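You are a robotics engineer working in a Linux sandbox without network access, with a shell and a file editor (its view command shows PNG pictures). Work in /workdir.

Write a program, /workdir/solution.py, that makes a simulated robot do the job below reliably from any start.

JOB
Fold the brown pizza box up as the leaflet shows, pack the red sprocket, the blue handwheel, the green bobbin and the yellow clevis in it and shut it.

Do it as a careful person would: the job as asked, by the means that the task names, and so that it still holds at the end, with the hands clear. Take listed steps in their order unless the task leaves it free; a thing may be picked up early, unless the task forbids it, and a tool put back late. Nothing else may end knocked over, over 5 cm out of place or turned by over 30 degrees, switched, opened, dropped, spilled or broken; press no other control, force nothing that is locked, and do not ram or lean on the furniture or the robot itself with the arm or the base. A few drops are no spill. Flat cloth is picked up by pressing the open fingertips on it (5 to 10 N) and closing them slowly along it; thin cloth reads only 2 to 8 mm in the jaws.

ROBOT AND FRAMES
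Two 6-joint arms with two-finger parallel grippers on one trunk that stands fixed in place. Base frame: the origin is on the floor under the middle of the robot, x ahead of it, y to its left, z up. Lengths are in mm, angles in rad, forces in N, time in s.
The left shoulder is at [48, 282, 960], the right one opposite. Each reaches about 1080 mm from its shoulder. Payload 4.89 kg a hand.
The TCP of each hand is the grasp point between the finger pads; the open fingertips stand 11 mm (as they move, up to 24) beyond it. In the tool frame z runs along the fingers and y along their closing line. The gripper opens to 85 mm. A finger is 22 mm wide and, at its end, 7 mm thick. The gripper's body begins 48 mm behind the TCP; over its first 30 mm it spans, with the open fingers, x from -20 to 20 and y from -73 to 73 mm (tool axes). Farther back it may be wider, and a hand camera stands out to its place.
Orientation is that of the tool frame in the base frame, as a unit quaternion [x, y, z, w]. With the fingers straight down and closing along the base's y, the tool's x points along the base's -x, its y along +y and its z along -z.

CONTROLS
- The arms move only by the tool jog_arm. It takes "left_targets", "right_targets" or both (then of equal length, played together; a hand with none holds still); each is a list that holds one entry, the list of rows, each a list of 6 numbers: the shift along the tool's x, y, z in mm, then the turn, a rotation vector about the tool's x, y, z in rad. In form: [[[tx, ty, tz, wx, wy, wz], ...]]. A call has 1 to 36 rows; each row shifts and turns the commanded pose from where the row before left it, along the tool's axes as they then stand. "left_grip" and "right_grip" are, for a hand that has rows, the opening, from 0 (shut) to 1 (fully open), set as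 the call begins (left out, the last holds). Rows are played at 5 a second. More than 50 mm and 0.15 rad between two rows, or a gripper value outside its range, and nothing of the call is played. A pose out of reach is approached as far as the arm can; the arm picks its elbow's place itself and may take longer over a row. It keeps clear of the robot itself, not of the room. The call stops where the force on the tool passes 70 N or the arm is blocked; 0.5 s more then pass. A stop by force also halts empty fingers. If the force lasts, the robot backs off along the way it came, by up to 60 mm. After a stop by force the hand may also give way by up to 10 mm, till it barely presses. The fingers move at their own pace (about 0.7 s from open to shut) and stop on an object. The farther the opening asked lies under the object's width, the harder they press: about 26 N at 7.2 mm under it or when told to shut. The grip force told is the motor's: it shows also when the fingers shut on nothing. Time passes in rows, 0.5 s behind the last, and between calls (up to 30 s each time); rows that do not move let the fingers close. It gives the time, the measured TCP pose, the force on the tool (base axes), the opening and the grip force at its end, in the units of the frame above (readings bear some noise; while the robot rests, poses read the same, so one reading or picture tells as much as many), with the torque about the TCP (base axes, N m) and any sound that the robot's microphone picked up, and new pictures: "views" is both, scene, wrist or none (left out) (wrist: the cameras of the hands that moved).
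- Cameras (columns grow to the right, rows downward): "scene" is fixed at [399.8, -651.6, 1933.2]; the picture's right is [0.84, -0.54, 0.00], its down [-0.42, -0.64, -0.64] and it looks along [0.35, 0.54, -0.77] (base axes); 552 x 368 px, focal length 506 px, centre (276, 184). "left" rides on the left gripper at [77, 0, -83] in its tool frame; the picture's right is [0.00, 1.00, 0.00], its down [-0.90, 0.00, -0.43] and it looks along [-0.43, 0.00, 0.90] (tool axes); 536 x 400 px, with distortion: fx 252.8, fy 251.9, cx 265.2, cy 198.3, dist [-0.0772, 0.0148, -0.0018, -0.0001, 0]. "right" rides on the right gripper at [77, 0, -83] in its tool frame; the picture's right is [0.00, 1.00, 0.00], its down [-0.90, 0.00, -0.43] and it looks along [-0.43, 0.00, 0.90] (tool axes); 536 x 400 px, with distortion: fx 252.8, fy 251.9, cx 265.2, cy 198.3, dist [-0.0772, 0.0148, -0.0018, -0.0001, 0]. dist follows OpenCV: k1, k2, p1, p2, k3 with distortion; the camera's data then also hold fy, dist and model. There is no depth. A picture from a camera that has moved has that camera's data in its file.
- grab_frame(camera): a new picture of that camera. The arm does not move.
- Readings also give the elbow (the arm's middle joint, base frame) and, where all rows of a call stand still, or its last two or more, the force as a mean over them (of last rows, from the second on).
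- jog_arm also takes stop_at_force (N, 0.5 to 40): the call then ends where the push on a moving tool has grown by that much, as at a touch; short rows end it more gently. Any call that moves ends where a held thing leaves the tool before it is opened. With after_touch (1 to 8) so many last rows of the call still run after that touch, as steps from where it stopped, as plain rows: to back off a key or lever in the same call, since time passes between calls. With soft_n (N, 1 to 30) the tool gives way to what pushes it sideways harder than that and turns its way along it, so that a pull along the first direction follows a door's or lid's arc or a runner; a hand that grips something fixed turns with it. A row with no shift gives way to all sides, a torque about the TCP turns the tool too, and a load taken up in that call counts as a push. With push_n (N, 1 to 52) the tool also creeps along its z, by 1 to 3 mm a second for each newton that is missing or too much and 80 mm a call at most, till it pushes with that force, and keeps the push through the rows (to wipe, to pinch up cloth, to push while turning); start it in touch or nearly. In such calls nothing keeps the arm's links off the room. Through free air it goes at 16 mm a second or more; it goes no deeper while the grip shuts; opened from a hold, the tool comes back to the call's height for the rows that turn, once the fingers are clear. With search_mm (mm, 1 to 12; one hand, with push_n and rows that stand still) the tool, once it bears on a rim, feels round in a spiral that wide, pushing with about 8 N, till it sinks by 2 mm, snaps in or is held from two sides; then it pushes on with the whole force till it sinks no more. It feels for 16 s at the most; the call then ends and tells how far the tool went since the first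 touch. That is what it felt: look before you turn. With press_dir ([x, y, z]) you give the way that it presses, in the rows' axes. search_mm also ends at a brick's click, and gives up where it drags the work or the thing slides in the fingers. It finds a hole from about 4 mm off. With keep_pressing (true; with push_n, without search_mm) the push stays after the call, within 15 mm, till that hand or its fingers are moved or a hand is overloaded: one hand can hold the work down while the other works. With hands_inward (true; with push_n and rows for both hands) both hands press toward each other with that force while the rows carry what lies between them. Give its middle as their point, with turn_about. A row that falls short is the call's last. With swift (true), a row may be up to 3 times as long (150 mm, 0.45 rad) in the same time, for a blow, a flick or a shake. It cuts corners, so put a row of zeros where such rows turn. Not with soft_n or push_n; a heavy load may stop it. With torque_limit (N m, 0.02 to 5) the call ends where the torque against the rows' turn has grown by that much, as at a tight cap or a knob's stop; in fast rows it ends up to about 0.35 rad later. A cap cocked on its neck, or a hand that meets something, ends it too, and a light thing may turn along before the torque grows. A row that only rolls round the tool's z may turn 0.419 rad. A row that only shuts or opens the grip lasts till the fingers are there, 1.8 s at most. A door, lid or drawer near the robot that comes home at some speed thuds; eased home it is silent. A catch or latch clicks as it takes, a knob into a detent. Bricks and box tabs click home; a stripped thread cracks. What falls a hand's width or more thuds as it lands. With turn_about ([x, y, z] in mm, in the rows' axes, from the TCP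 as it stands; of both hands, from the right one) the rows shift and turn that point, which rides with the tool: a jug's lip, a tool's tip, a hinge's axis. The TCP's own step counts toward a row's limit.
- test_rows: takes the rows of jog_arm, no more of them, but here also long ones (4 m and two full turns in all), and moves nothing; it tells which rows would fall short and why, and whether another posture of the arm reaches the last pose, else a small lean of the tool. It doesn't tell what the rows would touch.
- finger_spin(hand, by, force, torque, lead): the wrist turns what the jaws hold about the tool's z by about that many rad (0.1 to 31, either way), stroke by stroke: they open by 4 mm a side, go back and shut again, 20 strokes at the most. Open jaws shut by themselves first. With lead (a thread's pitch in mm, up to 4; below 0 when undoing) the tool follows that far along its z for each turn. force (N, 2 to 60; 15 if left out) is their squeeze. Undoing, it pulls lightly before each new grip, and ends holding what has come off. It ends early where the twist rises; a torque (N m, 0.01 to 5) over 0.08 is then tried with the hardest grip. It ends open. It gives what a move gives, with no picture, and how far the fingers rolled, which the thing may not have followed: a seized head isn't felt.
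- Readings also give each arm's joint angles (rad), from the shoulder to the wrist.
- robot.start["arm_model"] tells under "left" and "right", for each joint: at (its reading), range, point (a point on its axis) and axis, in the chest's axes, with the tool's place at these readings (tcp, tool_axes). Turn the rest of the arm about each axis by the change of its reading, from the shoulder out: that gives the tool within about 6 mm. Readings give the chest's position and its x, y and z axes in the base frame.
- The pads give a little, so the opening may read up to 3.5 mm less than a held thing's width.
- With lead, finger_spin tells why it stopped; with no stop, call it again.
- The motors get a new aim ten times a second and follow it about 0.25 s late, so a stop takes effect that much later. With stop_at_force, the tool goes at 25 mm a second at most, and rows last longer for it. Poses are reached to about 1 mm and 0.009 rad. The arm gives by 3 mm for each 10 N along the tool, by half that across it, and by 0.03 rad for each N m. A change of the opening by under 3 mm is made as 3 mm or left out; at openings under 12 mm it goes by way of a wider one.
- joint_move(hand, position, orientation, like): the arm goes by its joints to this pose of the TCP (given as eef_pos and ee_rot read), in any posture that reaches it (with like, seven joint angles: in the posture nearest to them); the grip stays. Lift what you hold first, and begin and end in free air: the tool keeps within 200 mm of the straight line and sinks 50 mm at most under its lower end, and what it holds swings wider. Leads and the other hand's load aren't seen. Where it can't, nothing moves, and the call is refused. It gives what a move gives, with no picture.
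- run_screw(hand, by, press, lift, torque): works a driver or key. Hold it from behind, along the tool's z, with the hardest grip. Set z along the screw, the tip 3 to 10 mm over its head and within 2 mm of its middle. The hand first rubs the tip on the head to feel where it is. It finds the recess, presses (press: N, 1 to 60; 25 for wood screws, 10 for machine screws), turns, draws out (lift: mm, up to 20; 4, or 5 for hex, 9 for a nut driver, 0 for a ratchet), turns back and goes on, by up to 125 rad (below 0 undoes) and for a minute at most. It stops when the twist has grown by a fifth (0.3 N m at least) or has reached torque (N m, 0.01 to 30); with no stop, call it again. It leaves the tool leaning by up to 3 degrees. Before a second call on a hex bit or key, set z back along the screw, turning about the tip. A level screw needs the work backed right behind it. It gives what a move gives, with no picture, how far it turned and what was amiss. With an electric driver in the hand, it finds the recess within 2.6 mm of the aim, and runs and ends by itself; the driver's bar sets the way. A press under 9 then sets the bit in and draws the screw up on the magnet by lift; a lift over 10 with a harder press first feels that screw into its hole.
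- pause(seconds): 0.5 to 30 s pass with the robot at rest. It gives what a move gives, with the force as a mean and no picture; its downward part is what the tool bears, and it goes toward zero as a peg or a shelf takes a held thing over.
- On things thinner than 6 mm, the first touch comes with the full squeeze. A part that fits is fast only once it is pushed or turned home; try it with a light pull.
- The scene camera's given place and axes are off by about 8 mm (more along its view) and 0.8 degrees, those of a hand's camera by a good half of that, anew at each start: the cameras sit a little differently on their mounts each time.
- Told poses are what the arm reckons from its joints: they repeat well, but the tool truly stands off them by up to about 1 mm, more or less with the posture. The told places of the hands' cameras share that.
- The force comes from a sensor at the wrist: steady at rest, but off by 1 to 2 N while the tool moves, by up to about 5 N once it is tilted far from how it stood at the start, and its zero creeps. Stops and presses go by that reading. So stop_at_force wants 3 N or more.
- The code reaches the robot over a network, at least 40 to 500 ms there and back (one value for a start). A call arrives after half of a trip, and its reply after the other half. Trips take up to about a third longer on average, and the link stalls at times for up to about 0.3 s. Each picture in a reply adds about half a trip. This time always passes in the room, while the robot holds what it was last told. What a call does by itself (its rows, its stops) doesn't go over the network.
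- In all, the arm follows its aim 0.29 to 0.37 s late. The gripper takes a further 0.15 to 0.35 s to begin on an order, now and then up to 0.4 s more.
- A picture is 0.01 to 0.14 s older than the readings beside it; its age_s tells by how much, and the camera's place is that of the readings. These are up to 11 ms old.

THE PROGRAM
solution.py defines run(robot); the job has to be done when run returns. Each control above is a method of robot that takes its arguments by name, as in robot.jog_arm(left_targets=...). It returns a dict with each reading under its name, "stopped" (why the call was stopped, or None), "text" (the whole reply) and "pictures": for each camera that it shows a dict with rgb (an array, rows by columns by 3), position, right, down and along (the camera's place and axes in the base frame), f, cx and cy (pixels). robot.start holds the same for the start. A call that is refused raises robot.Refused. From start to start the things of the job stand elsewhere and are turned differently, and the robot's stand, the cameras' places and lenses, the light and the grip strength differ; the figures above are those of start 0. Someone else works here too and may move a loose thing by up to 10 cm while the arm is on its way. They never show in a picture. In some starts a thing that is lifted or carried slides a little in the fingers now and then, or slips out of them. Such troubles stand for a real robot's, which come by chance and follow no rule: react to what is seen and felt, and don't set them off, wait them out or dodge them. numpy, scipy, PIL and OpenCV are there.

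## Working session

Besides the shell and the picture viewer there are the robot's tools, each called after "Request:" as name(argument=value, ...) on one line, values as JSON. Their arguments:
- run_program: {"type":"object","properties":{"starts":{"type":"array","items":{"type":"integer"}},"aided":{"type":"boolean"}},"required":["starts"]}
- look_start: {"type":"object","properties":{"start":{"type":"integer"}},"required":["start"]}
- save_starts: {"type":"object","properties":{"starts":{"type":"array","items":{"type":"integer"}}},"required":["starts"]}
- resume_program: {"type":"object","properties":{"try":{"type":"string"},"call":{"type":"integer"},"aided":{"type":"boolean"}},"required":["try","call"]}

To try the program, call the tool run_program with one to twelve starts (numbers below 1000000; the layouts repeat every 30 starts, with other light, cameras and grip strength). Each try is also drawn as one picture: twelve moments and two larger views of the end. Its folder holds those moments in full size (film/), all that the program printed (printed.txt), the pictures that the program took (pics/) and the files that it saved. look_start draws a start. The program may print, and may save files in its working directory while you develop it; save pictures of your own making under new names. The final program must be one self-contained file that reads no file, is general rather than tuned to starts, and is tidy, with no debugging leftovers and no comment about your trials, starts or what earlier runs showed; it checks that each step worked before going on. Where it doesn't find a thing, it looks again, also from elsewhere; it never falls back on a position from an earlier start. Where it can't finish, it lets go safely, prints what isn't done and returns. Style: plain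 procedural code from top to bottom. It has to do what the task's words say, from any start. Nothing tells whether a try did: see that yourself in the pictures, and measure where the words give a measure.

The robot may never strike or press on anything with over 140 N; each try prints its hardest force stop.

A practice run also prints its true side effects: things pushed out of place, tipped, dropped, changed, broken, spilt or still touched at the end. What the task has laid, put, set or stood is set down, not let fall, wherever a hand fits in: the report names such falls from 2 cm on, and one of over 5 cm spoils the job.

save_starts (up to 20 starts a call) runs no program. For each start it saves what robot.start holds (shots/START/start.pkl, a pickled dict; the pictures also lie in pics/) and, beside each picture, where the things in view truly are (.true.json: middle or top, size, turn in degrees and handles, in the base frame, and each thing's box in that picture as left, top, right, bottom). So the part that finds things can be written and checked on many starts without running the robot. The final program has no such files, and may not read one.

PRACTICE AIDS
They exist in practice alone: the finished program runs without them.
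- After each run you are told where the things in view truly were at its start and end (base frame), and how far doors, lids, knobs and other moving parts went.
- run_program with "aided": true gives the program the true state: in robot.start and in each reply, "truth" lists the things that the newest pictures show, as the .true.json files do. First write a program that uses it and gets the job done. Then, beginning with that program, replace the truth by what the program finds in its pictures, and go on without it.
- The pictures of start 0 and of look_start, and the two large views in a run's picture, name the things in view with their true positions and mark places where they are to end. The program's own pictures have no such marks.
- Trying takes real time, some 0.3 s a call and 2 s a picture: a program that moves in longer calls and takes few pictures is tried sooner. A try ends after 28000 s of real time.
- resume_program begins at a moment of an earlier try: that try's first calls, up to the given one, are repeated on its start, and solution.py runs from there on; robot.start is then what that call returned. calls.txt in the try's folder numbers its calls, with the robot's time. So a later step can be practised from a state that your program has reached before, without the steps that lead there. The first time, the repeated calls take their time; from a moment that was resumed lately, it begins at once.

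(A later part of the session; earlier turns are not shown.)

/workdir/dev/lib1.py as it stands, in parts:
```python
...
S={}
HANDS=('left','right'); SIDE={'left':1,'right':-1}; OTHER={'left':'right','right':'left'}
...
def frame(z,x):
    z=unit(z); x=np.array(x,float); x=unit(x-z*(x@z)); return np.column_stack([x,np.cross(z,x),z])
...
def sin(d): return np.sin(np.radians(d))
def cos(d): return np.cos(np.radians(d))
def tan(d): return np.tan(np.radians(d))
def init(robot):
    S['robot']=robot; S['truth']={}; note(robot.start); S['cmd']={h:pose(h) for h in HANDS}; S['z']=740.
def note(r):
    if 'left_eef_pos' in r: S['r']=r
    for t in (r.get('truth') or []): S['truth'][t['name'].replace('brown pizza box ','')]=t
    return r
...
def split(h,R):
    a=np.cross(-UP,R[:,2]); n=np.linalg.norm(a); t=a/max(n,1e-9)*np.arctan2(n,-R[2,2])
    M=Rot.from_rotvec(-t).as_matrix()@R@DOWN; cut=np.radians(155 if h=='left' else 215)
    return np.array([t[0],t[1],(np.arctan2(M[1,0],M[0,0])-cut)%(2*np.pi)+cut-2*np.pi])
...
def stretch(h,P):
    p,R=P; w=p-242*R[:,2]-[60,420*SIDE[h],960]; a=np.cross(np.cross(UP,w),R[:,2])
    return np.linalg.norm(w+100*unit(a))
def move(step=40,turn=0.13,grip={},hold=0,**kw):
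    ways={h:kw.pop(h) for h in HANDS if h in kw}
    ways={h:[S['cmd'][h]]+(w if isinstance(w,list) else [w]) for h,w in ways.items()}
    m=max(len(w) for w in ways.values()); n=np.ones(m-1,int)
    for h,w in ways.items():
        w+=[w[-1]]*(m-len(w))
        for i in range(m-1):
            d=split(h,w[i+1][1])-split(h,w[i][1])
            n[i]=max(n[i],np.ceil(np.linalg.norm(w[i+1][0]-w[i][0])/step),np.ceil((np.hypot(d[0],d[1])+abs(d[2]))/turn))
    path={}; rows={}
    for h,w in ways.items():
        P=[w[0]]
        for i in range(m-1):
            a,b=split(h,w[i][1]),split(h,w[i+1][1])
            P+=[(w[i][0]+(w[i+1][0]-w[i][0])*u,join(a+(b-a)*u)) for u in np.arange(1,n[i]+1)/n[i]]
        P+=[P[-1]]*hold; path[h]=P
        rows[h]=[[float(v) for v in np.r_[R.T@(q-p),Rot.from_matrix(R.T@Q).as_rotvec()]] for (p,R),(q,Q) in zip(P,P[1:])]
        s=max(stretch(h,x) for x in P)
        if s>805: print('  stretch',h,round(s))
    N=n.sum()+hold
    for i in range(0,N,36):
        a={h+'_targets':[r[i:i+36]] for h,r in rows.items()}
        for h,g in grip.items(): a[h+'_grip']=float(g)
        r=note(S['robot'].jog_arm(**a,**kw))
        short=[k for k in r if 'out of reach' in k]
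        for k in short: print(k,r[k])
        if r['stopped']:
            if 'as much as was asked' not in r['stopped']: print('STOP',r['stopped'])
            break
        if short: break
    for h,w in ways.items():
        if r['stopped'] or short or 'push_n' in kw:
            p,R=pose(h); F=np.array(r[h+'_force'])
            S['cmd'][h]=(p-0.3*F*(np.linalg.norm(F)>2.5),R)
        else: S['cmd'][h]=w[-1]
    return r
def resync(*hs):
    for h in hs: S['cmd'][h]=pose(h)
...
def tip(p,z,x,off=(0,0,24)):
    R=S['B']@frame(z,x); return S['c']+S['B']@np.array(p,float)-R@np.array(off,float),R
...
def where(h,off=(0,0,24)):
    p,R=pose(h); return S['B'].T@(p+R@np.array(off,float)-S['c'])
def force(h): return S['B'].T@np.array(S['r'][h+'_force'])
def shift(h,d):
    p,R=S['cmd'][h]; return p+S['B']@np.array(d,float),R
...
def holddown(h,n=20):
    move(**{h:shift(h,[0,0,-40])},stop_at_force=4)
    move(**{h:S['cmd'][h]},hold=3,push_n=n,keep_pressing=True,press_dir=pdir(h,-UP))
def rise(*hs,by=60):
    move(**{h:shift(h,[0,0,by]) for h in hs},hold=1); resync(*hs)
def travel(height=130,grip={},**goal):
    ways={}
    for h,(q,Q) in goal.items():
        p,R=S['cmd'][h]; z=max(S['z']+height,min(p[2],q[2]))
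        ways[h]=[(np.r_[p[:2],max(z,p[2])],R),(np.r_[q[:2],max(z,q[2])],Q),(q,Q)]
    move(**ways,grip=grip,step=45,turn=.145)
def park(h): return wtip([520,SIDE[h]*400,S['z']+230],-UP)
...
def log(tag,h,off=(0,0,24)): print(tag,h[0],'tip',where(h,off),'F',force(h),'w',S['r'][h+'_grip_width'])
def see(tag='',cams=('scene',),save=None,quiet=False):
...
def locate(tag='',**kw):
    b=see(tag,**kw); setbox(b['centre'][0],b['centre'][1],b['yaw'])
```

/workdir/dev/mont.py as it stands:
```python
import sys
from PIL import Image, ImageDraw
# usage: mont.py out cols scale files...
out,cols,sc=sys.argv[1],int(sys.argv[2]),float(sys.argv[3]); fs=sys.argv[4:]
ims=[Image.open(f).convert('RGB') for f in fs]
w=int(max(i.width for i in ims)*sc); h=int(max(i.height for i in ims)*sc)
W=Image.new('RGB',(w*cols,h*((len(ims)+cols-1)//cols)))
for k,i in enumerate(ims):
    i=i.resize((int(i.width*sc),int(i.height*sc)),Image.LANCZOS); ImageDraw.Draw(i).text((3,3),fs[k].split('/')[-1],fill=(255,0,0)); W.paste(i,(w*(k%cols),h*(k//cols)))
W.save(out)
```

```bash
cd /workdir
cd dev; python3 - <<'E'
s=open('lib1.py').read()
old=s[s.index("    N=n.sum()+hold\n"):s.index("    for h,w in ways.items():\n        if r['stopped'] or short")]
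new='''    N=n.sum()+hold
    for i in range(0,N,36):
        a={h+'_targets':[r[i:i+36]] for h,r in rows.items()}
        for h,g in grip.items(): a[h+'_grip']=float(g)
        r=note(S['robot'].jog_arm(**a,**kw))
        short=[k for k in r if 'out of reach' in k]
        for k in short: print(k,r[k])
        if r['stopped']:
            if 'left the tool' in r['stopped'] and 'push_n' not in kw:
                k=i+int(r['stopped'].split('row ')[1].split()[0]); resync(*ways)
                return move(step=49,turn=.149,grip=grip,**{h:P[min(k,N):] for h,P in path.items()},**kw)
            if 'as much as was asked' not in r['stopped']: print('STOP',r['stopped'])
            break
        if short: break
'''
s=s.replace(old,new); open('lib1.py','w').write(s)
E
cat > ops2.py <<'E'
def squeeze():
    O=(-11,0,20); z0={}
    def both(d,z): return {h:tip([SIDE[h]*d,0,z+z0.get(h,0)],-UP,[SIDE[h],0,0],O) for h in HANDS}
    def arc(pts,**kw):
        W=[both(*p) for p in pts]; move(**{h:[w[h] for w in W] for h in HANDS},**kw)
    travel(**both(150,12),grip={'left':.7,'right':.7})
    level={}
    for h in HANDS:
        move(**{h:shift(h,[0,0,-20])},stop_at_force=3,step=3); level[h]=where(h,O)[2]
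        move(**{h:shift(h,[0,0,4])},hold=1); resync(h)
    z0.update(level)
    arc([(147,.2),(138,.2),(137,3),(131.5,3.5)]+[(91.5+49*cos(a)-pre,49*sin(a)*(1-a/170)) for a,pre in [(10,9),(18,8),(28,6),(38,4),(50,2),(60,2)]],step=1.5)
    print('squeezed',*[f"{where(h,O)[::2]} F{force(h)[::2]}" for h in HANDS])
    move(**both(150,22),step=6,hold=1)
    rise(*HANDS,by=80); locate('squeezed')
def hold_base(h,x,y,n=25,side=20,back=20):
    s=SIDE[h]
    for b in range(back,50,5):
        P=tip([x,y,25],[-s*tan(side),-tan(b),-1],[s,0,0])
        if stretch(h,P)<775: break
    travel(**{h:P},grip={h:0}); holddown(h,n)
def overfold(h,top=168,wait=0):
    s=SIDE[h]; O=(-11,0,24); Y=-25
    def at(a):
        r=38; lean=np.clip(a-70,0,20); gap=1.5+22*max(0,sin(a-180+lean))
        return tip([s*(91.5+r*cos(a)+gap*sin(a)),Y,1.5+r*sin(a)-gap*cos(a)],[-s*sin(lean),0,-cos(lean)],[s,0,0],O)
    travel(**{h:tip([s*150,Y,5],-UP,[s,0,0],O)},grip={h:0})
    move(**{h:[tip([s*x,Y,z],-UP,[s,0,0],O) for x,z in [(137,6),(130,17),(120,27)]]+[at(a) for a in range(60,top,10)]+[at(top)]},step=5,hold=2); log('top',h,O); see()
    if wait: S['robot'].pause(seconds=wait)
    move(**{h:[at(a) for a in range(top,85,-20)]+[tip([s*115,Y,50],-UP,[s,0,0],O),tip([s*115,Y,100],-UP,[s,0,0],O)]},step=15)
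    locate('overfold')
def ear(h,e):
    s=SIDE[h]; w=59.6
    for lean in range(0,40,5):
        z=[0,-sin(lean),-cos(lean)]
        if stretch(h,tip([s*110,e*130,12],z,[0,1,0]))<785: break
    Z=12+11*sin(lean); R=frame(z,[0,1,0]); O=(0,-s*R[0,1]*w/2,20)
    def at(a,r=35,extra=0):
        d=np.array([-s*sin(a),e*cos(a)]); n=np.array([s*cos(a),e*sin(a)])
        c=np.array([s*91.5,e*93.2])+r*d+n*(1.5+11*abs(n[1])+5*abs(n[0])+extra)
        return tip([c[0]+s*5,c[1]-15*tan(lean)*(e<0)*sin(a),Z],z,[0,1,0],O)
    travel(**{h:at(0,extra=22)},grip={h:.7},height=100)
    end=tip([s*85,e*(93.2-35),Z],z,[0,1,0],(0,0,20))
    move(**{h:[at(a) for a in range(0,101,10)]+[end]},step=7); log('ear',h,O); see()
    move(**{h:end},grip={h:16/85},hold=5); log('pinch',h); see()
    move(**{h:end},grip={h:.7},hold=3)
    move(**{h:shift(h,[0,0,80])},step=20); locate('ear')
E
cat > e12.py <<'E'
def run(robot):
    init(robot); locate('start')
    squeeze()
    hold_base('right',-25,35); overfold('left'); rise('right',by=90)
    travel(right=park('right'))
    hold_base('left',25,35); overfold('right',wait=8)
    ear('right',-1); ear('right',1); rise('left',by=90)
    travel(left=park('left'))
    hold_base('right',-30,0); ear('left',1); ear('left',-1); rise('right',by=90)
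    travel(left=park('left'),right=park('right')); locate('parked',save='ears')
E
cat lib1.py ops1.py ops2.py e12.py > ../solution.py
```

```text
(no output)
```

Request:
resume_program(try="014_start0", call=24, aided=true)

```text
start 0: the program ran to its end; ended at 205 s after 71 calls; force stops 1, the hardest at 70 N; side effects: none; picture: runs/016_start0/film.png
truly, at the start (base frame, mm): brown pizza box middle [828.0, 106.0, 741.0], turned 21.0 degrees; red sprocket middle [967.0, -289.0, 750.0], turned 73.0 degrees; brown pizza box inside top [828.0, 107.0, 743.0], turned 21.0 degrees; blue handwheel middle [742.0, -170.0, 751.0], turned 142.0 degrees; green bobbin middle [941.0, -170.0, 752.0], turned -124.0 degrees; yellow clevis middle [814.0, -189.0, 750.0], turned 65.0 degrees; brown pizza box left back ear middle [677.0, 177.0, 741.0], turned to 0.0 degrees (shut 90.0, open 0.0); brown pizza box left lid wing middle [643.0, 292.0, 741.0], turned to 0.0 degrees (shut 90.0, open 0.0); brown pizza box back wall middle [785.0, 219.0, 741.0], turned to -0.0 degrees (shut 90.0, open 0.0); brown pizza box lid middle [743.0, 327.0, 741.0], turned to 0.0 degrees (shut 90.0, open 0.0); brown pizza box left side middle [720.0, 64.0, 741.0], turned to 0.0 degrees (shut 90.0, open 0.0); brown pizza box lid flap middle [703.0, 431.0, 741.0], turned to 0.0 degrees (shut 90.0, open 0.0); brown pizza box right lid wing middle [841.0, 368.0, 741.0], turned to 0.0 degrees (shut 90.0, open 0.0); brown pizza box right back ear middle [893.0, 260.0, 741.0], turned to 0.0 degrees (shut 90.0, open 0.0); brown pizza box right side middle [937.0, 147.0, 741.0], turned to 0.0 degrees (shut 90.0, open 0.0); brown pizza box left front ear middle [764.0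, -50.0, 741.0], turned to -0.0 degrees (shut 90.0, open 0.0)
truly, at the end (base frame, mm): brown pizza box middle [734.0, 189.0, 741.0], turned 91.0 degrees; red sprocket middle [967.0, -289.0, 750.0], turned 73.0 degrees; brown pizza box inside top [732.0, 188.0, 743.0], turned 91.0 degrees; blue handwheel middle [742.0, -170.0, 751.0], turned 142.0 degrees; green bobbin middle [941.0, -170.0, 752.0], turned -124.0 degrees; yellow clevis middle [814.0, -189.0, 750.0], turned 65.0 degrees; brown pizza box right back ear middle [612.0, 293.0, 762.0], turned to -14.2 degrees (shut 90.0, open 0.0); brown pizza box right lid wing middle [492.0, 291.0, 731.0], turned to -0.3 degrees (shut 90.0, open 0.0); brown pizza box right side middle [732.0, 289.0, 764.0], turned to 68.5 degrees (shut 90.0, open 0.0); brown pizza box lid middle [497.0, 184.0, 731.0], turned to -1.9 degrees (shut 90.0, open 0.0); brown pizza box back wall middle [613.0, 186.0, 740.0], turned to -2.9 degrees (shut 90.0, open 0.0); brown pizza box lid flap middle [386.0, 183.0, 722.0], turned to 0.0 degrees (shut 90.0, open 0.0); brown pizza box left back ear middle [643.0, 117.0, 771.0], turned to 91.2 degrees (shut 90.0, open 0.0); brown pizza box right front ear middle [825.0, 263.0, 775.0], turned to 91.3 degrees (shut 90.0, open 0.0); brown pizza box left lid wing middle [496.0, 78.0, 731.0], turned to 0.0 degrees (shut 90.0, open 0.0); brown pizza box left side middle [736.0, 92.0, 766.0], turned to 77.7 degrees (shut 90.0, open 0.0)
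truly, parts that move: brown pizza box left back ear turns from 90 (shut) to 0 (open) degrees: 0 at the start, -60.9 to 165.8 on the way, 91.2 at the end; brown pizza box left lid wing turns from 90 (shut) to 0 (open) degrees: 0 at the start, 0 to 0 on the way, 0 at the end; brown pizza box back wall turns from 90 (shut) to 0 (open) degrees: -0 at the start, -2.9 to -0 on the way, -2.9 at the end; brown pizza box lid turns from 90 (shut) to 0 (open) degrees: 0 at the start, -1.9 to 0 on the way, -1.9 at the end; brown pizza box left side turns from 90 (shut) to 0 (open) degrees: 0 at the start, 0 to 155.4 on the way, 77.7 at the end; brown pizza box lid flap turns from 90 (shut) to 0 (open) degrees: 0 at the start, 0 to 0 on the way, 0 at the end; brown pizza box right lid wing turns from 90 (shut) to 0 (open) degrees: 0 at the start, -0.3 to 0 on the way, -0.3 at the end; brown pizza box right back ear turns from 90 (shut) to 0 (open) degrees: 0 at the start, -36 to 0 on the way, -14.2 at the end
2.5} [733.0, 188.0, 741.0] 90.0 0 
  overfold {'rbe': -19.0, 'l': -1.6, 'rs': 78.4, 'bw': -2.7, 'lbe': -32.5, 'ls': 91.9, 'lfe': -32.4} [734.0, 188.0, 741.0] 90.0 0 
ear r tip [-55.9 -56.9  17.2] F [-2.7 -2.9  3.2] w 62.5
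   {'rbe': -19.0, 'rs': 78.4, 'bw': -2.8, 'lbe': -32.4, 'rfe': -19.0, 'ls': 142.9, 'lfe': -21.0, 'iw': 1.3} [734.0, 189.0, 741.0] 91.0 0 
pinch r tip [-85.1 -57.2  13. ] F [-2.2 -0.2  3.2] w 18.0
   {'rbe': -19.0, 'rs': 78.4, 'bw': -2.8, 'lbe': -32.4, 'rfe': -19.0, 'ls': 134.4, 'lfe': -6.4, 'iw': 1.3} [734.0, 189.0, 741.0] 91.0 0 
  ear {'rbe': -19.0, 'rs': 78.4, 'bw': -2.8, 'lbe': -32.4, 'rfe': -19.0, 'ls': 92.0, 'lfe': -6.3, 'iw': 1.3} [734.0, 189.0, 741.0] 91.0 0 
ear r tip [-55.9  61.5  10.9] F [ 0.3  1.2 -0.2] w 59.6
   {'rbe': -19.0, 'rs': 78.4, 'bw': -2.8, 'lbe': 142.9, 'rfe': -19.0, 'ls': 89.9, 'lfe': -6.3} [734.0, 189.0, 741.0] 91.0 0 
pinch r tip [-86.4  60.3   7. ] F [ 0.6  0.6 -0.4] w 15.6
   {'rbe': -19.0, 'rs': 78.4, 'bw': -2.8, 'lbe': 165.8, 'rfe': -19.0, 'ls': 89.1, 'lfe': -6.3} [734.0, 189.0, 741.0] 91.0 0 
  ear {'rbe': -19.0, 'l': -1.8, 'rs': 78.4, 'bw': -2.8, 'lbe': 91.2, 'rfe': -19.0, 'ls': 77.7, 'lfe': -6.3} [734.0, 189.0, 741.0] 91.0 0 
STOP stopped in row 8 (left hand): the force on the tool passed its limit at 70 N (the readings are from after the stop); the commanded pose is now the measured one
ear l tip [55.7 58.6 12.2] F [ 0.2 -0.  -0.1] w 59.6
   {'rbe': -14.2, 'rs': 78.5, 'bw': -2.9, 'lbe': 91.2, 'rfe': -14.6, 'ls': 77.7, 'lfe': -6.3} [734.0, 189.0, 741.0] 91.0 0 
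pinch l tip [85.7 58.7  8.6] F [ 1.1 -0.1  0.2] w 16.5
   {'rbe': -14.2, 'rs': 87.4, 'bw': -2.9, 'lbe': 91.2, 'rfe': -14.6, 'ls': 77.7, 'lfe': -6.3} [734.0, 189.0, 741.0] 91.0 0 
  ear {'rbe': -14.2, 'rs': 78.5, 'bw': -2.9, 'lbe': 91.2, 'rfe': -14.6, 'ls': 77.7, 'lfe': -6.3, 'iw': 1.3} [734.0, 189.0, 741.0] 91.0 0 
ear l tip [ 56.3 -57.6  12.2] F [ 0.1 -0.9 -0.2] w 59.2
   {'rbe': -14.2, 'l': -1.9, 'rs': 77.9, 'bw': -2.9, 'lbe': 91.2, 'ls': 77.7, 'lfe': -6.3, 'iw': 1.2} [734.0, 188.0, 741.0] 91.0 0 
pinch l tip [ 86.2 -57.4   8.5] F [ 1.3 -0.5  0.3] w 16.1
   {'rbe': -14.2, 'rs': 86.8, 'bw': -2.9, 'lbe': 91.2, 'rfe': 166.1, 'ls': 77.7, 'lfe': -6.3, 'iw': 1.2} [734.0, 188.0, 741.0] 91.0 0 
  ear {'rbe': -14.2, 'rs': 68.5, 'bw': -2.9, 'lbe': 91.2, 'rfe': 91.3, 'ls': 77.7, 'lfe': -6.3, 'iw': 1.2} [734.0, 189.0, 741.0] 91.0 0 
  parked {'rbe': -14.2, 'l': -1.9, 'rs': 68.5, 'bw': -2.9, 'lbe': 91.2, 'rfe': 91.3, 'ls': 77.7} [734.0, 189.0, 741.0] 91.0 0
```

```bash
cd /workdir
head -12 runs/016_start0/printed.txt | cut -c1-220; cd runs/016_start0; python3 ../../dev/mont.py /tmp/a.png 1 2 ears_scene.png; ls film
```

```text
  start {'l': -1.3, 'bw': -2.6} [732.0, 187.0, 741.0] 90.0 0 
squeezed [121.8  36.8] F[23.6 19.7] [-121.6   36.7] F[-23.5  19.7]
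  squeezed {'rs': 22.8, 'bw': -2.7, 'ls': 22.6} [732.0, 187.0, 741.0] 90.0 0 
top l tip [ 58.8 -24.9  21.7] F [ 9.4  3.5 15.9] w 0.0
   {'rbe': -36.0, 'rs': 149.4, 'bw': -2.7, 'rfe': -36.0, 'ls': 22.6} [732.0, 187.0, 741.0] 90.0 0 
  overfold {'rbe': -19.0, 'l': -1.5, 'rs': 78.5, 'bw': -2.7, 'rfe': -19.0, 'ls': 22.6} [733.0, 187.0, 741.0] 90.0 0 
top r tip [-58.2 -23.1  22.1] F [-10.3   3.5  13.9] w 0.0
   {'rbe': -19.0, 'rs': 78.4, 'bw': -2.7, 'lbe': -32.5, 'rfe': -19.0, 'ls': 148.4, 'lfe': -32.5} [733.0, 188.0, 741.0] 90.0 0 
  overfold {'rbe': -19.0, 'l': -1.6, 'rs': 78.4, 'bw': -2.7, 'lbe': -32.5, 'ls': 91.9, 'lfe': -32.4} [734.0, 188.0, 741.0] 90.0 0 
ear r tip [-55.9 -56.9  17.2] F [-2.7 -2.9  3.2] w 62.5
   {'rbe': -19.0, 'rs': 78.4, 'bw': -2.8, 'lbe': -32.4, 'rfe': -19.0, 'ls': 142.9, 'lfe': -21.0, 'iw': 1.3} [734.0, 189.0, 741.0] 91.0 0 
pinch r tip [-85.1 -57.2  13. ] F [-2.2 -0.2  3.2] w 18.0
00_43s.png
01_50s.png
02_68s.png
03_83s.png
04_98s.png
05_119s.png
06_135s.png
07_147s.png
08_166s.png
09_181s.png
10_195s.png
11_205s.png
```

View /tmp/a.png

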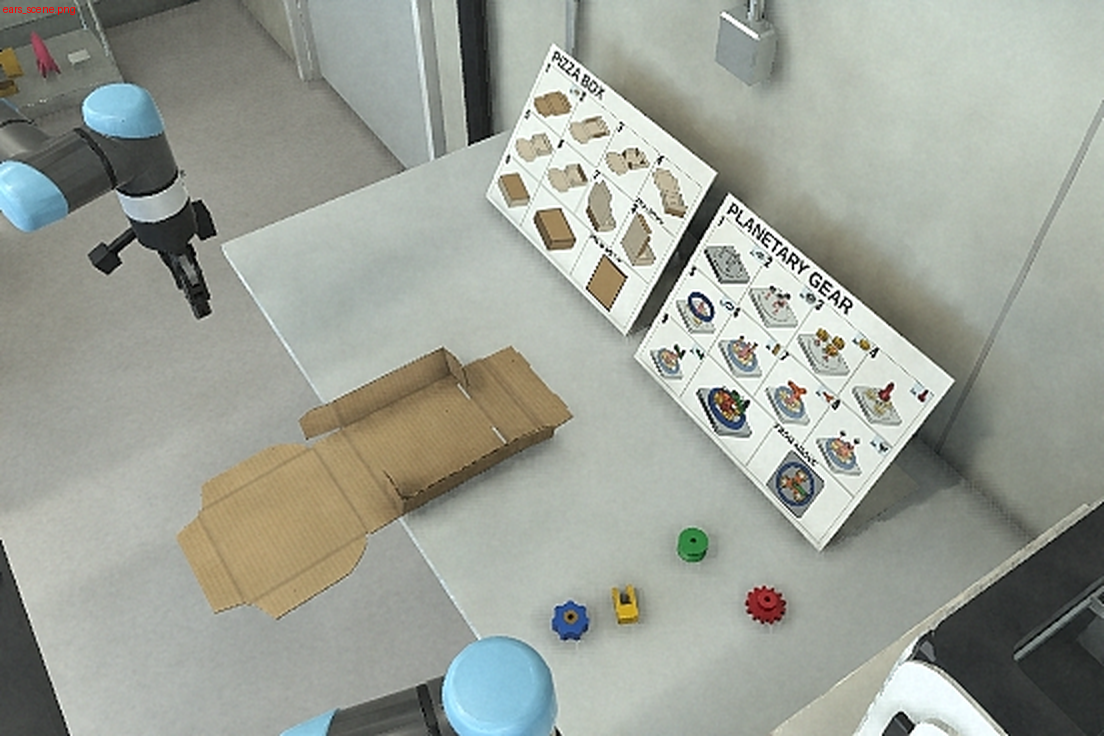

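```bash
cd /workdir; ls dev runs; cat dev/lib1.py
```

```text
dev:
e1.py
e10.py
e11.py
e12.py
e2.py
e3.py
e4.py
e5.py
e6.py
e7.py
e8.py
e9.py
lib0.py
lib1.py
mont.py
ops1.py
ops2.py
rect.py
survey.py

runs:
003_start0
004_start0
005_start0
006_start0
007_start0
008_start0
009_start16
010_start16
011_start16
012_start16
013_start13
014_start0
015_start0
016_start0
import numpy as np, cv2, pickle
from scipy.spatial.transform import Rotation as Rot
np.set_printoptions(precision=1,suppress=True,linewidth=200)
S={}
HANDS=('left','right'); SIDE={'left':1,'right':-1}; OTHER={'left':'right','right':'left'}
DOWN=np.diag([-1.,1.,-1.]); UP=np.array([0,0,1.])
def unit(v):
    v=np.array(v,float); return v/np.linalg.norm(v)
def frame(z,x):
    z=unit(z); x=np.array(x,float); x=unit(x-z*(x@z)); return np.column_stack([x,np.cross(z,x),z])
def rot(axis,deg): return Rot.from_rotvec(unit(axis)*np.radians(deg)).as_matrix()
def sin(d): return np.sin(np.radians(d))
def cos(d): return np.cos(np.radians(d))
def tan(d): return np.tan(np.radians(d))
def init(robot):
    S['robot']=robot; S['truth']={}; note(robot.start); S['cmd']={h:pose(h) for h in HANDS}; S['z']=740.
def note(r):
    if 'left_eef_pos' in r: S['r']=r
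    for t in (r.get('truth') or []): S['truth'][t['name'].replace('brown pizza box ','')]=t
    return r
def pose(h):
    r=S['r']; return np.array(r[h+'_eef_pos'],float),Rot.from_quat(r[h+'_ee_rot']).as_matrix()
def split(h,R):
    a=np.cross(-UP,R[:,2]); n=np.linalg.norm(a); t=a/max(n,1e-9)*np.arctan2(n,-R[2,2])
    M=Rot.from_rotvec(-t).as_matrix()@R@DOWN; cut=np.radians(155 if h=='left' else 215)
    return np.array([t[0],t[1],(np.arctan2(M[1,0],M[0,0])-cut)%(2*np.pi)+cut-2*np.pi])
def join(a): return (Rot.from_rotvec([a[0],a[1],0])*Rot.from_rotvec([0,0,a[2]])).as_matrix()@DOWN
def stretch(h,P):
    p,R=P; w=p-242*R[:,2]-[60,420*SIDE[h],960]; a=np.cross(np.cross(UP,w),R[:,2])
    return np.linalg.norm(w+100*unit(a))
def move(step=40,turn=0.13,grip={},hold=0,**kw):
    ways={h:kw.pop(h) for h in HANDS if h in kw}
    ways={h:[S['cmd'][h]]+(w if isinstance(w,list) else [w]) for h,w in ways.items()}
    m=max(len(w) for w in ways.values()); n=np.ones(m-1,int)
    for h,w in ways.items():
        w+=[w[-1]]*(m-len(w))
        for i in range(m-1):
            d=split(h,w[i+1][1])-split(h,w[i][1])
            n[i]=max(n[i],np.ceil(np.linalg.norm(w[i+1][0]-w[i][0])/step),np.ceil((np.hypot(d[0],d[1])+abs(d[2]))/turn))
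    path={}; rows={}
    for h,w in ways.items():
        P=[w[0]]
        for i in range(m-1):
            a,b=split(h,w[i][1]),split(h,w[i+1][1])
            P+=[(w[i][0]+(w[i+1][0]-w[i][0])*u,join(a+(b-a)*u)) for u in np.arange(1,n[i]+1)/n[i]]
        P+=[P[-1]]*hold; path[h]=P
        rows[h]=[[float(v) for v in np.r_[R.T@(q-p),Rot.from_matrix(R.T@Q).as_rotvec()]] for (p,R),(q,Q) in zip(P,P[1:])]
        s=max(stretch(h,x) for x in P)
        if s>805: print('  stretch',h,round(s))
    N=n.sum()+hold
    for i in range(0,N,36):
        a={h+'_targets':[r[i:i+36]] for h,r in rows.items()}
        for h,g in grip.items(): a[h+'_grip']=float(g)
        r=note(S['robot'].jog_arm(**a,**kw))
        short=[k for k in r if 'out of reach' in k]
        for k in short: print(k,r[k])
        if r['stopped']:
            if 'left the tool' in r['stopped'] and 'push_n' not in kw:
                k=i+int(r['stopped'].split('row ')[1].split()[0]); resync(*ways)
                return move(step=49,turn=.149,grip=grip,**{h:P[min(k,N):] for h,P in path.items()},**kw)
            if 'as much as was asked' not in r['stopped']: print('STOP',r['stopped'])
            break
        if short: break
    for h,w in ways.items():
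        if r['stopped'] or short or 'push_n' in kw:
            p,R=pose(h); F=np.array(r[h+'_force'])
            S['cmd'][h]=(p-0.3*F*(np.linalg.norm(F)>2.5),R)
        else: S['cmd'][h]=w[-1]
    return r
def resync(*hs):
    for h in hs: S['cmd'][h]=pose(h)
def setbox(x,y,yaw): S['B']=rot(UP,yaw); S['c']=np.array([x,y,S['z']]); S['yaw']=yaw
def tip(p,z,x,off=(0,0,24)):
    R=S['B']@frame(z,x); return S['c']+S['B']@np.array(p,float)-R@np.array(off,float),R
def wtip(p,z,x=(-1,0,0),off=(0,0,24)):
    R=frame(z,x); return np.array(p,float)-R@np.array(off,float),R
def where(h,off=(0,0,24)):
    p,R=pose(h); return S['B'].T@(p+R@np.array(off,float)-S['c'])
def force(h): return S['B'].T@np.array(S['r'][h+'_force'])
def shift(h,d):
    p,R=S['cmd'][h]; return p+S['B']@np.array(d,float),R
def pdir(h,d): return [float(v) for v in S['cmd'][h][1].T@S['B']@unit(d)]
def holddown(h,n=20):
    move(**{h:shift(h,[0,0,-40])},stop_at_force=4)
    move(**{h:S['cmd'][h]},hold=3,push_n=n,keep_pressing=True,press_dir=pdir(h,-UP))
def rise(*hs,by=60):
    move(**{h:shift(h,[0,0,by]) for h in hs},hold=1); resync(*hs)
def travel(height=130,grip={},**goal):
    ways={}
    for h,(q,Q) in goal.items():
        p,R=S['cmd'][h]; z=max(S['z']+height,min(p[2],q[2]))
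        ways[h]=[(np.r_[p[:2],max(z,p[2])],R),(np.r_[q[:2],max(z,q[2])],Q),(q,Q)]
    move(**ways,grip=grip,step=45,turn=.145)
def park(h): return wtip([520,SIDE[h]*400,S['z']+230],-UP)
def leaning(h,p,least=0,x=(-1,0,0)):
    d=unit(np.r_[np.array(p)[:2]-[60,420*SIDE[h]],0])
    for a in range(least,56,5):
        P=wtip(p,d*sin(a)-UP*cos(a),x)
        if stretch(h,P)<775: break
    return P[1]
# ---- dev helpers
def log(tag,h,off=(0,0,24)): print(tag,h[0],'tip',where(h,off),'F',force(h),'w',S['r'][h+'_grip_width'])
def see(tag='',cams=('scene',),save=None,quiet=False):
    seen=set()
    for c in cams:
        r=note(S['robot'].grab_frame(camera=c)); seen|={t['name'].replace('brown pizza box ','') for t in r['truth']}
        if save:
            p=r['pictures'][c]; pickle.dump((p,r['truth']),open(f'{save}_{c}.pkl','wb')); cv2.imwrite(f'{save}_{c}.png',p['rgb'][:,:,::-1])
    T=S['truth']; b=T['brown pizza box']
    if not quiet: print(' ',tag,{''.join(w[0] for w in k.split()):t['now'] for k,t in T.items() if k in seen and 'now' in t and abs(t['now'])>0.9},b['centre'],b['yaw'],b['tilt'],'' if 'brown pizza box' in seen else 'UNSEEN')
    return b
def locate(tag='',**kw):
    b=see(tag,**kw); setbox(b['centre'][0],b['centre'][1],b['yaw'])
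```

```bash
cd /workdir; cat dev/ops1.py dev/ops2.py dev/e11.py dev/e12.py; cat dev/mont.py
```

```text
def drag(h,goal):
    for i in range(3):
        d=np.r_[goal,S['z']]-S['c']
        if np.linalg.norm(d)<8: return
        a=S['c']+S['B']@[0,20,0]; Ra,Rb=leaning(h,a),leaning(h,a+d); R=Ra if Ra[2,2]>Rb[2,2] else Rb
        travel(height=60,**{h:(a+[0,0,25]-R@[0,0,24],R)},grip={h:0})
        move(**{h:shift(h,[0,0,-40])},stop_at_force=4)
        move(**{h:S['cmd'][h]},hold=2,push_n=14,press_dir=pdir(h,-UP))
        move(**{h:shift(h,S['B'].T@d*1.05)},step=8,push_n=14,press_dir=pdir(h,-UP))
        rise(h,by=40); locate('drag')
def swing(edge):
    turn=(90-S['yaw']+180)%360-180; sg=np.sign(turn); pusher='left' if sg>0 else 'right'; pin=OTHER[pusher]
    R=leaning(pin,S['c'],15); c,y0=S['c'].copy(),S['yaw']
    def at(a,x,z): return wtip(c+rot(UP,y0+a)@[sg*x,255,z],-UP,rot(UP,(a-turn)*1.0)@[-1,0,0])
    travel(**{pin:(c+[0,0,25]-R@[0,0,24],R),pusher:at(0,150,20)},grip={pin:0,pusher:0})
    holddown(pin,8)
    move(**{pusher:shift(pusher,[0,0,-30])},stop_at_force=3)
    move(**{pusher:[at(a,132.3,0) for a in np.linspace(0,turn,int(abs(turn)/3)+1)]},step=20,push_n=3,press_dir=[0,0,1]); log('swung',pusher)
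    move(**{pusher:shift(pusher,[0,0,0])},hold=1)
    p,R=S['cmd'][pusher]; move(**{pusher:[(p+[0,SIDE[pusher]*20,0],R),(p+[0,SIDE[pusher]*20,120],R)]})
    rise(pin); locate('swing')
def squeeze():
    O=(-11,0,20); z0={}
    def both(d,z): return {h:tip([SIDE[h]*d,0,z+z0.get(h,0)],-UP,[SIDE[h],0,0],O) for h in HANDS}
    def arc(pts,**kw):
        W=[both(*p) for p in pts]; move(**{h:[w[h] for w in W] for h in HANDS},**kw)
    travel(**both(150,12),grip={'left':.7,'right':.7})
    level={}
    for h in HANDS:
        move(**{h:shift(h,[0,0,-20])},stop_at_force=3,step=3); level[h]=where(h,O)[2]
        move(**{h:shift(h,[0,0,4])},hold=1); resync(h)
    z0.update(level)
    arc([(147,.2),(138,.2),(137,3),(131.5,3.5)]+[(91.5+49*cos(a)-pre,49*sin(a)*(1-a/170)) for a,pre in [(10,9),(18,8),(28,6),(38,4),(50,2),(60,2)]],step=1.5)
    print('squeezed',*[f"{where(h,O)[::2]} F{force(h)[::2]}" for h in HANDS])
    move(**both(150,22),step=6,hold=1)
    rise(*HANDS,by=80); locate('squeezed')
def hold_base(h,x,y,n=25,side=20,back=20):
    s=SIDE[h]
    for b in range(back,50,5):
        P=tip([x,y,25],[-s*tan(side),-tan(b),-1],[s,0,0])
        if stretch(h,P)<775: break
    travel(**{h:P},grip={h:0}); holddown(h,n)
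def overfold(h,top=168,wait=0):
    s=SIDE[h]; O=(-11,0,24); Y=-25
    def at(a):
        r=38; lean=np.clip(a-70,0,20); gap=1.5+22*max(0,sin(a-180+lean))
        return tip([s*(91.5+r*cos(a)+gap*sin(a)),Y,1.5+r*sin(a)-gap*cos(a)],[-s*sin(lean),0,-cos(lean)],[s,0,0],O)
    travel(**{h:tip([s*150,Y,5],-UP,[s,0,0],O)},grip={h:0})
    move(**{h:[tip([s*x,Y,z],-UP,[s,0,0],O) for x,z in [(137,6),(130,17),(120,27)]]+[at(a) for a in range(60,top,10)]+[at(top)]},step=5,hold=2); log('top',h,O); see()
    if wait: S['robot'].pause(seconds=wait)
    move(**{h:[at(a) for a in range(top,85,-20)]+[tip([s*115,Y,50],-UP,[s,0,0],O),tip([s*115,Y,100],-UP,[s,0,0],O)]},step=15)
    locate('overfold')
def ear(h,e):
    s=SIDE[h]; w=59.6
    for lean in range(0,40,5):
        z=[0,-sin(lean),-cos(lean)]
        if stretch(h,tip([s*110,e*130,12],z,[0,1,0]))<785: break
    Z=12+11*sin(lean); R=frame(z,[0,1,0]); O=(0,-s*R[0,1]*w/2,20)
    def at(a,r=35,extra=0):
        d=np.array([-s*sin(a),e*cos(a)]); n=np.array([s*cos(a),e*sin(a)])
        c=np.array([s*91.5,e*93.2])+r*d+n*(1.5+11*abs(n[1])+5*abs(n[0])+extra)
        return tip([c[0]+s*5,c[1]-15*tan(lean)*(e<0)*sin(a),Z],z,[0,1,0],O)
    travel(**{h:at(0,extra=22)},grip={h:.7},height=100)
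    end=tip([s*85,e*(93.2-35),Z],z,[0,1,0],(0,0,20))
    move(**{h:[at(a) for a in range(0,101,10)]+[end]},step=7); log('ear',h,O); see()
    move(**{h:end},grip={h:16/85},hold=5); log('pinch',h); see()
    move(**{h:end},grip={h:.7},hold=3)
    move(**{h:shift(h,[0,0,80])},step=20); locate('ear')
def run(robot):
    init(robot); locate('start'); edge=615
    drag('left',[edge+118,190])
    swing(edge)
    travel(left=park('left'),right=park('right')); locate('parked')
def run(robot):
    init(robot); locate('start')
    squeeze()
    hold_base('right',-25,35); overfold('left'); rise('right',by=90)
    travel(right=park('right'))
    hold_base('left',25,35); overfold('right',wait=8)
    ear('right',-1); ear('right',1); rise('left',by=90)
    travel(left=park('left'))
    hold_base('right',-30,0); ear('left',1); ear('left',-1); rise('right',by=90)
    travel(left=park('left'),right=park('right')); locate('parked',save='ears')
import sys
from PIL import Image, ImageDraw
# usage: mont.py out cols scale files...
out,cols,sc=sys.argv[1],int(sys.argv[2]),float(sys.argv[3]); fs=sys.argv[4:]
ims=[Image.open(f).convert('RGB') for f in fs]
w=int(max(i.width for i in ims)*sc); h=int(max(i.height for i in ims)*sc)
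W=Image.new('RGB',(w*cols,h*((len(ims)+cols-1)//cols)))
for k,i in enumerate(ims):
    i=i.resize((int(i.width*sc),int(i.height*sc)),Image.LANCZOS); ImageDraw.Draw(i).text((3,3),fs[k].split('/')[-1],fill=(255,0,0)); W.paste(i,(w*(k%cols),h*(k//cols)))
W.save(out)
```

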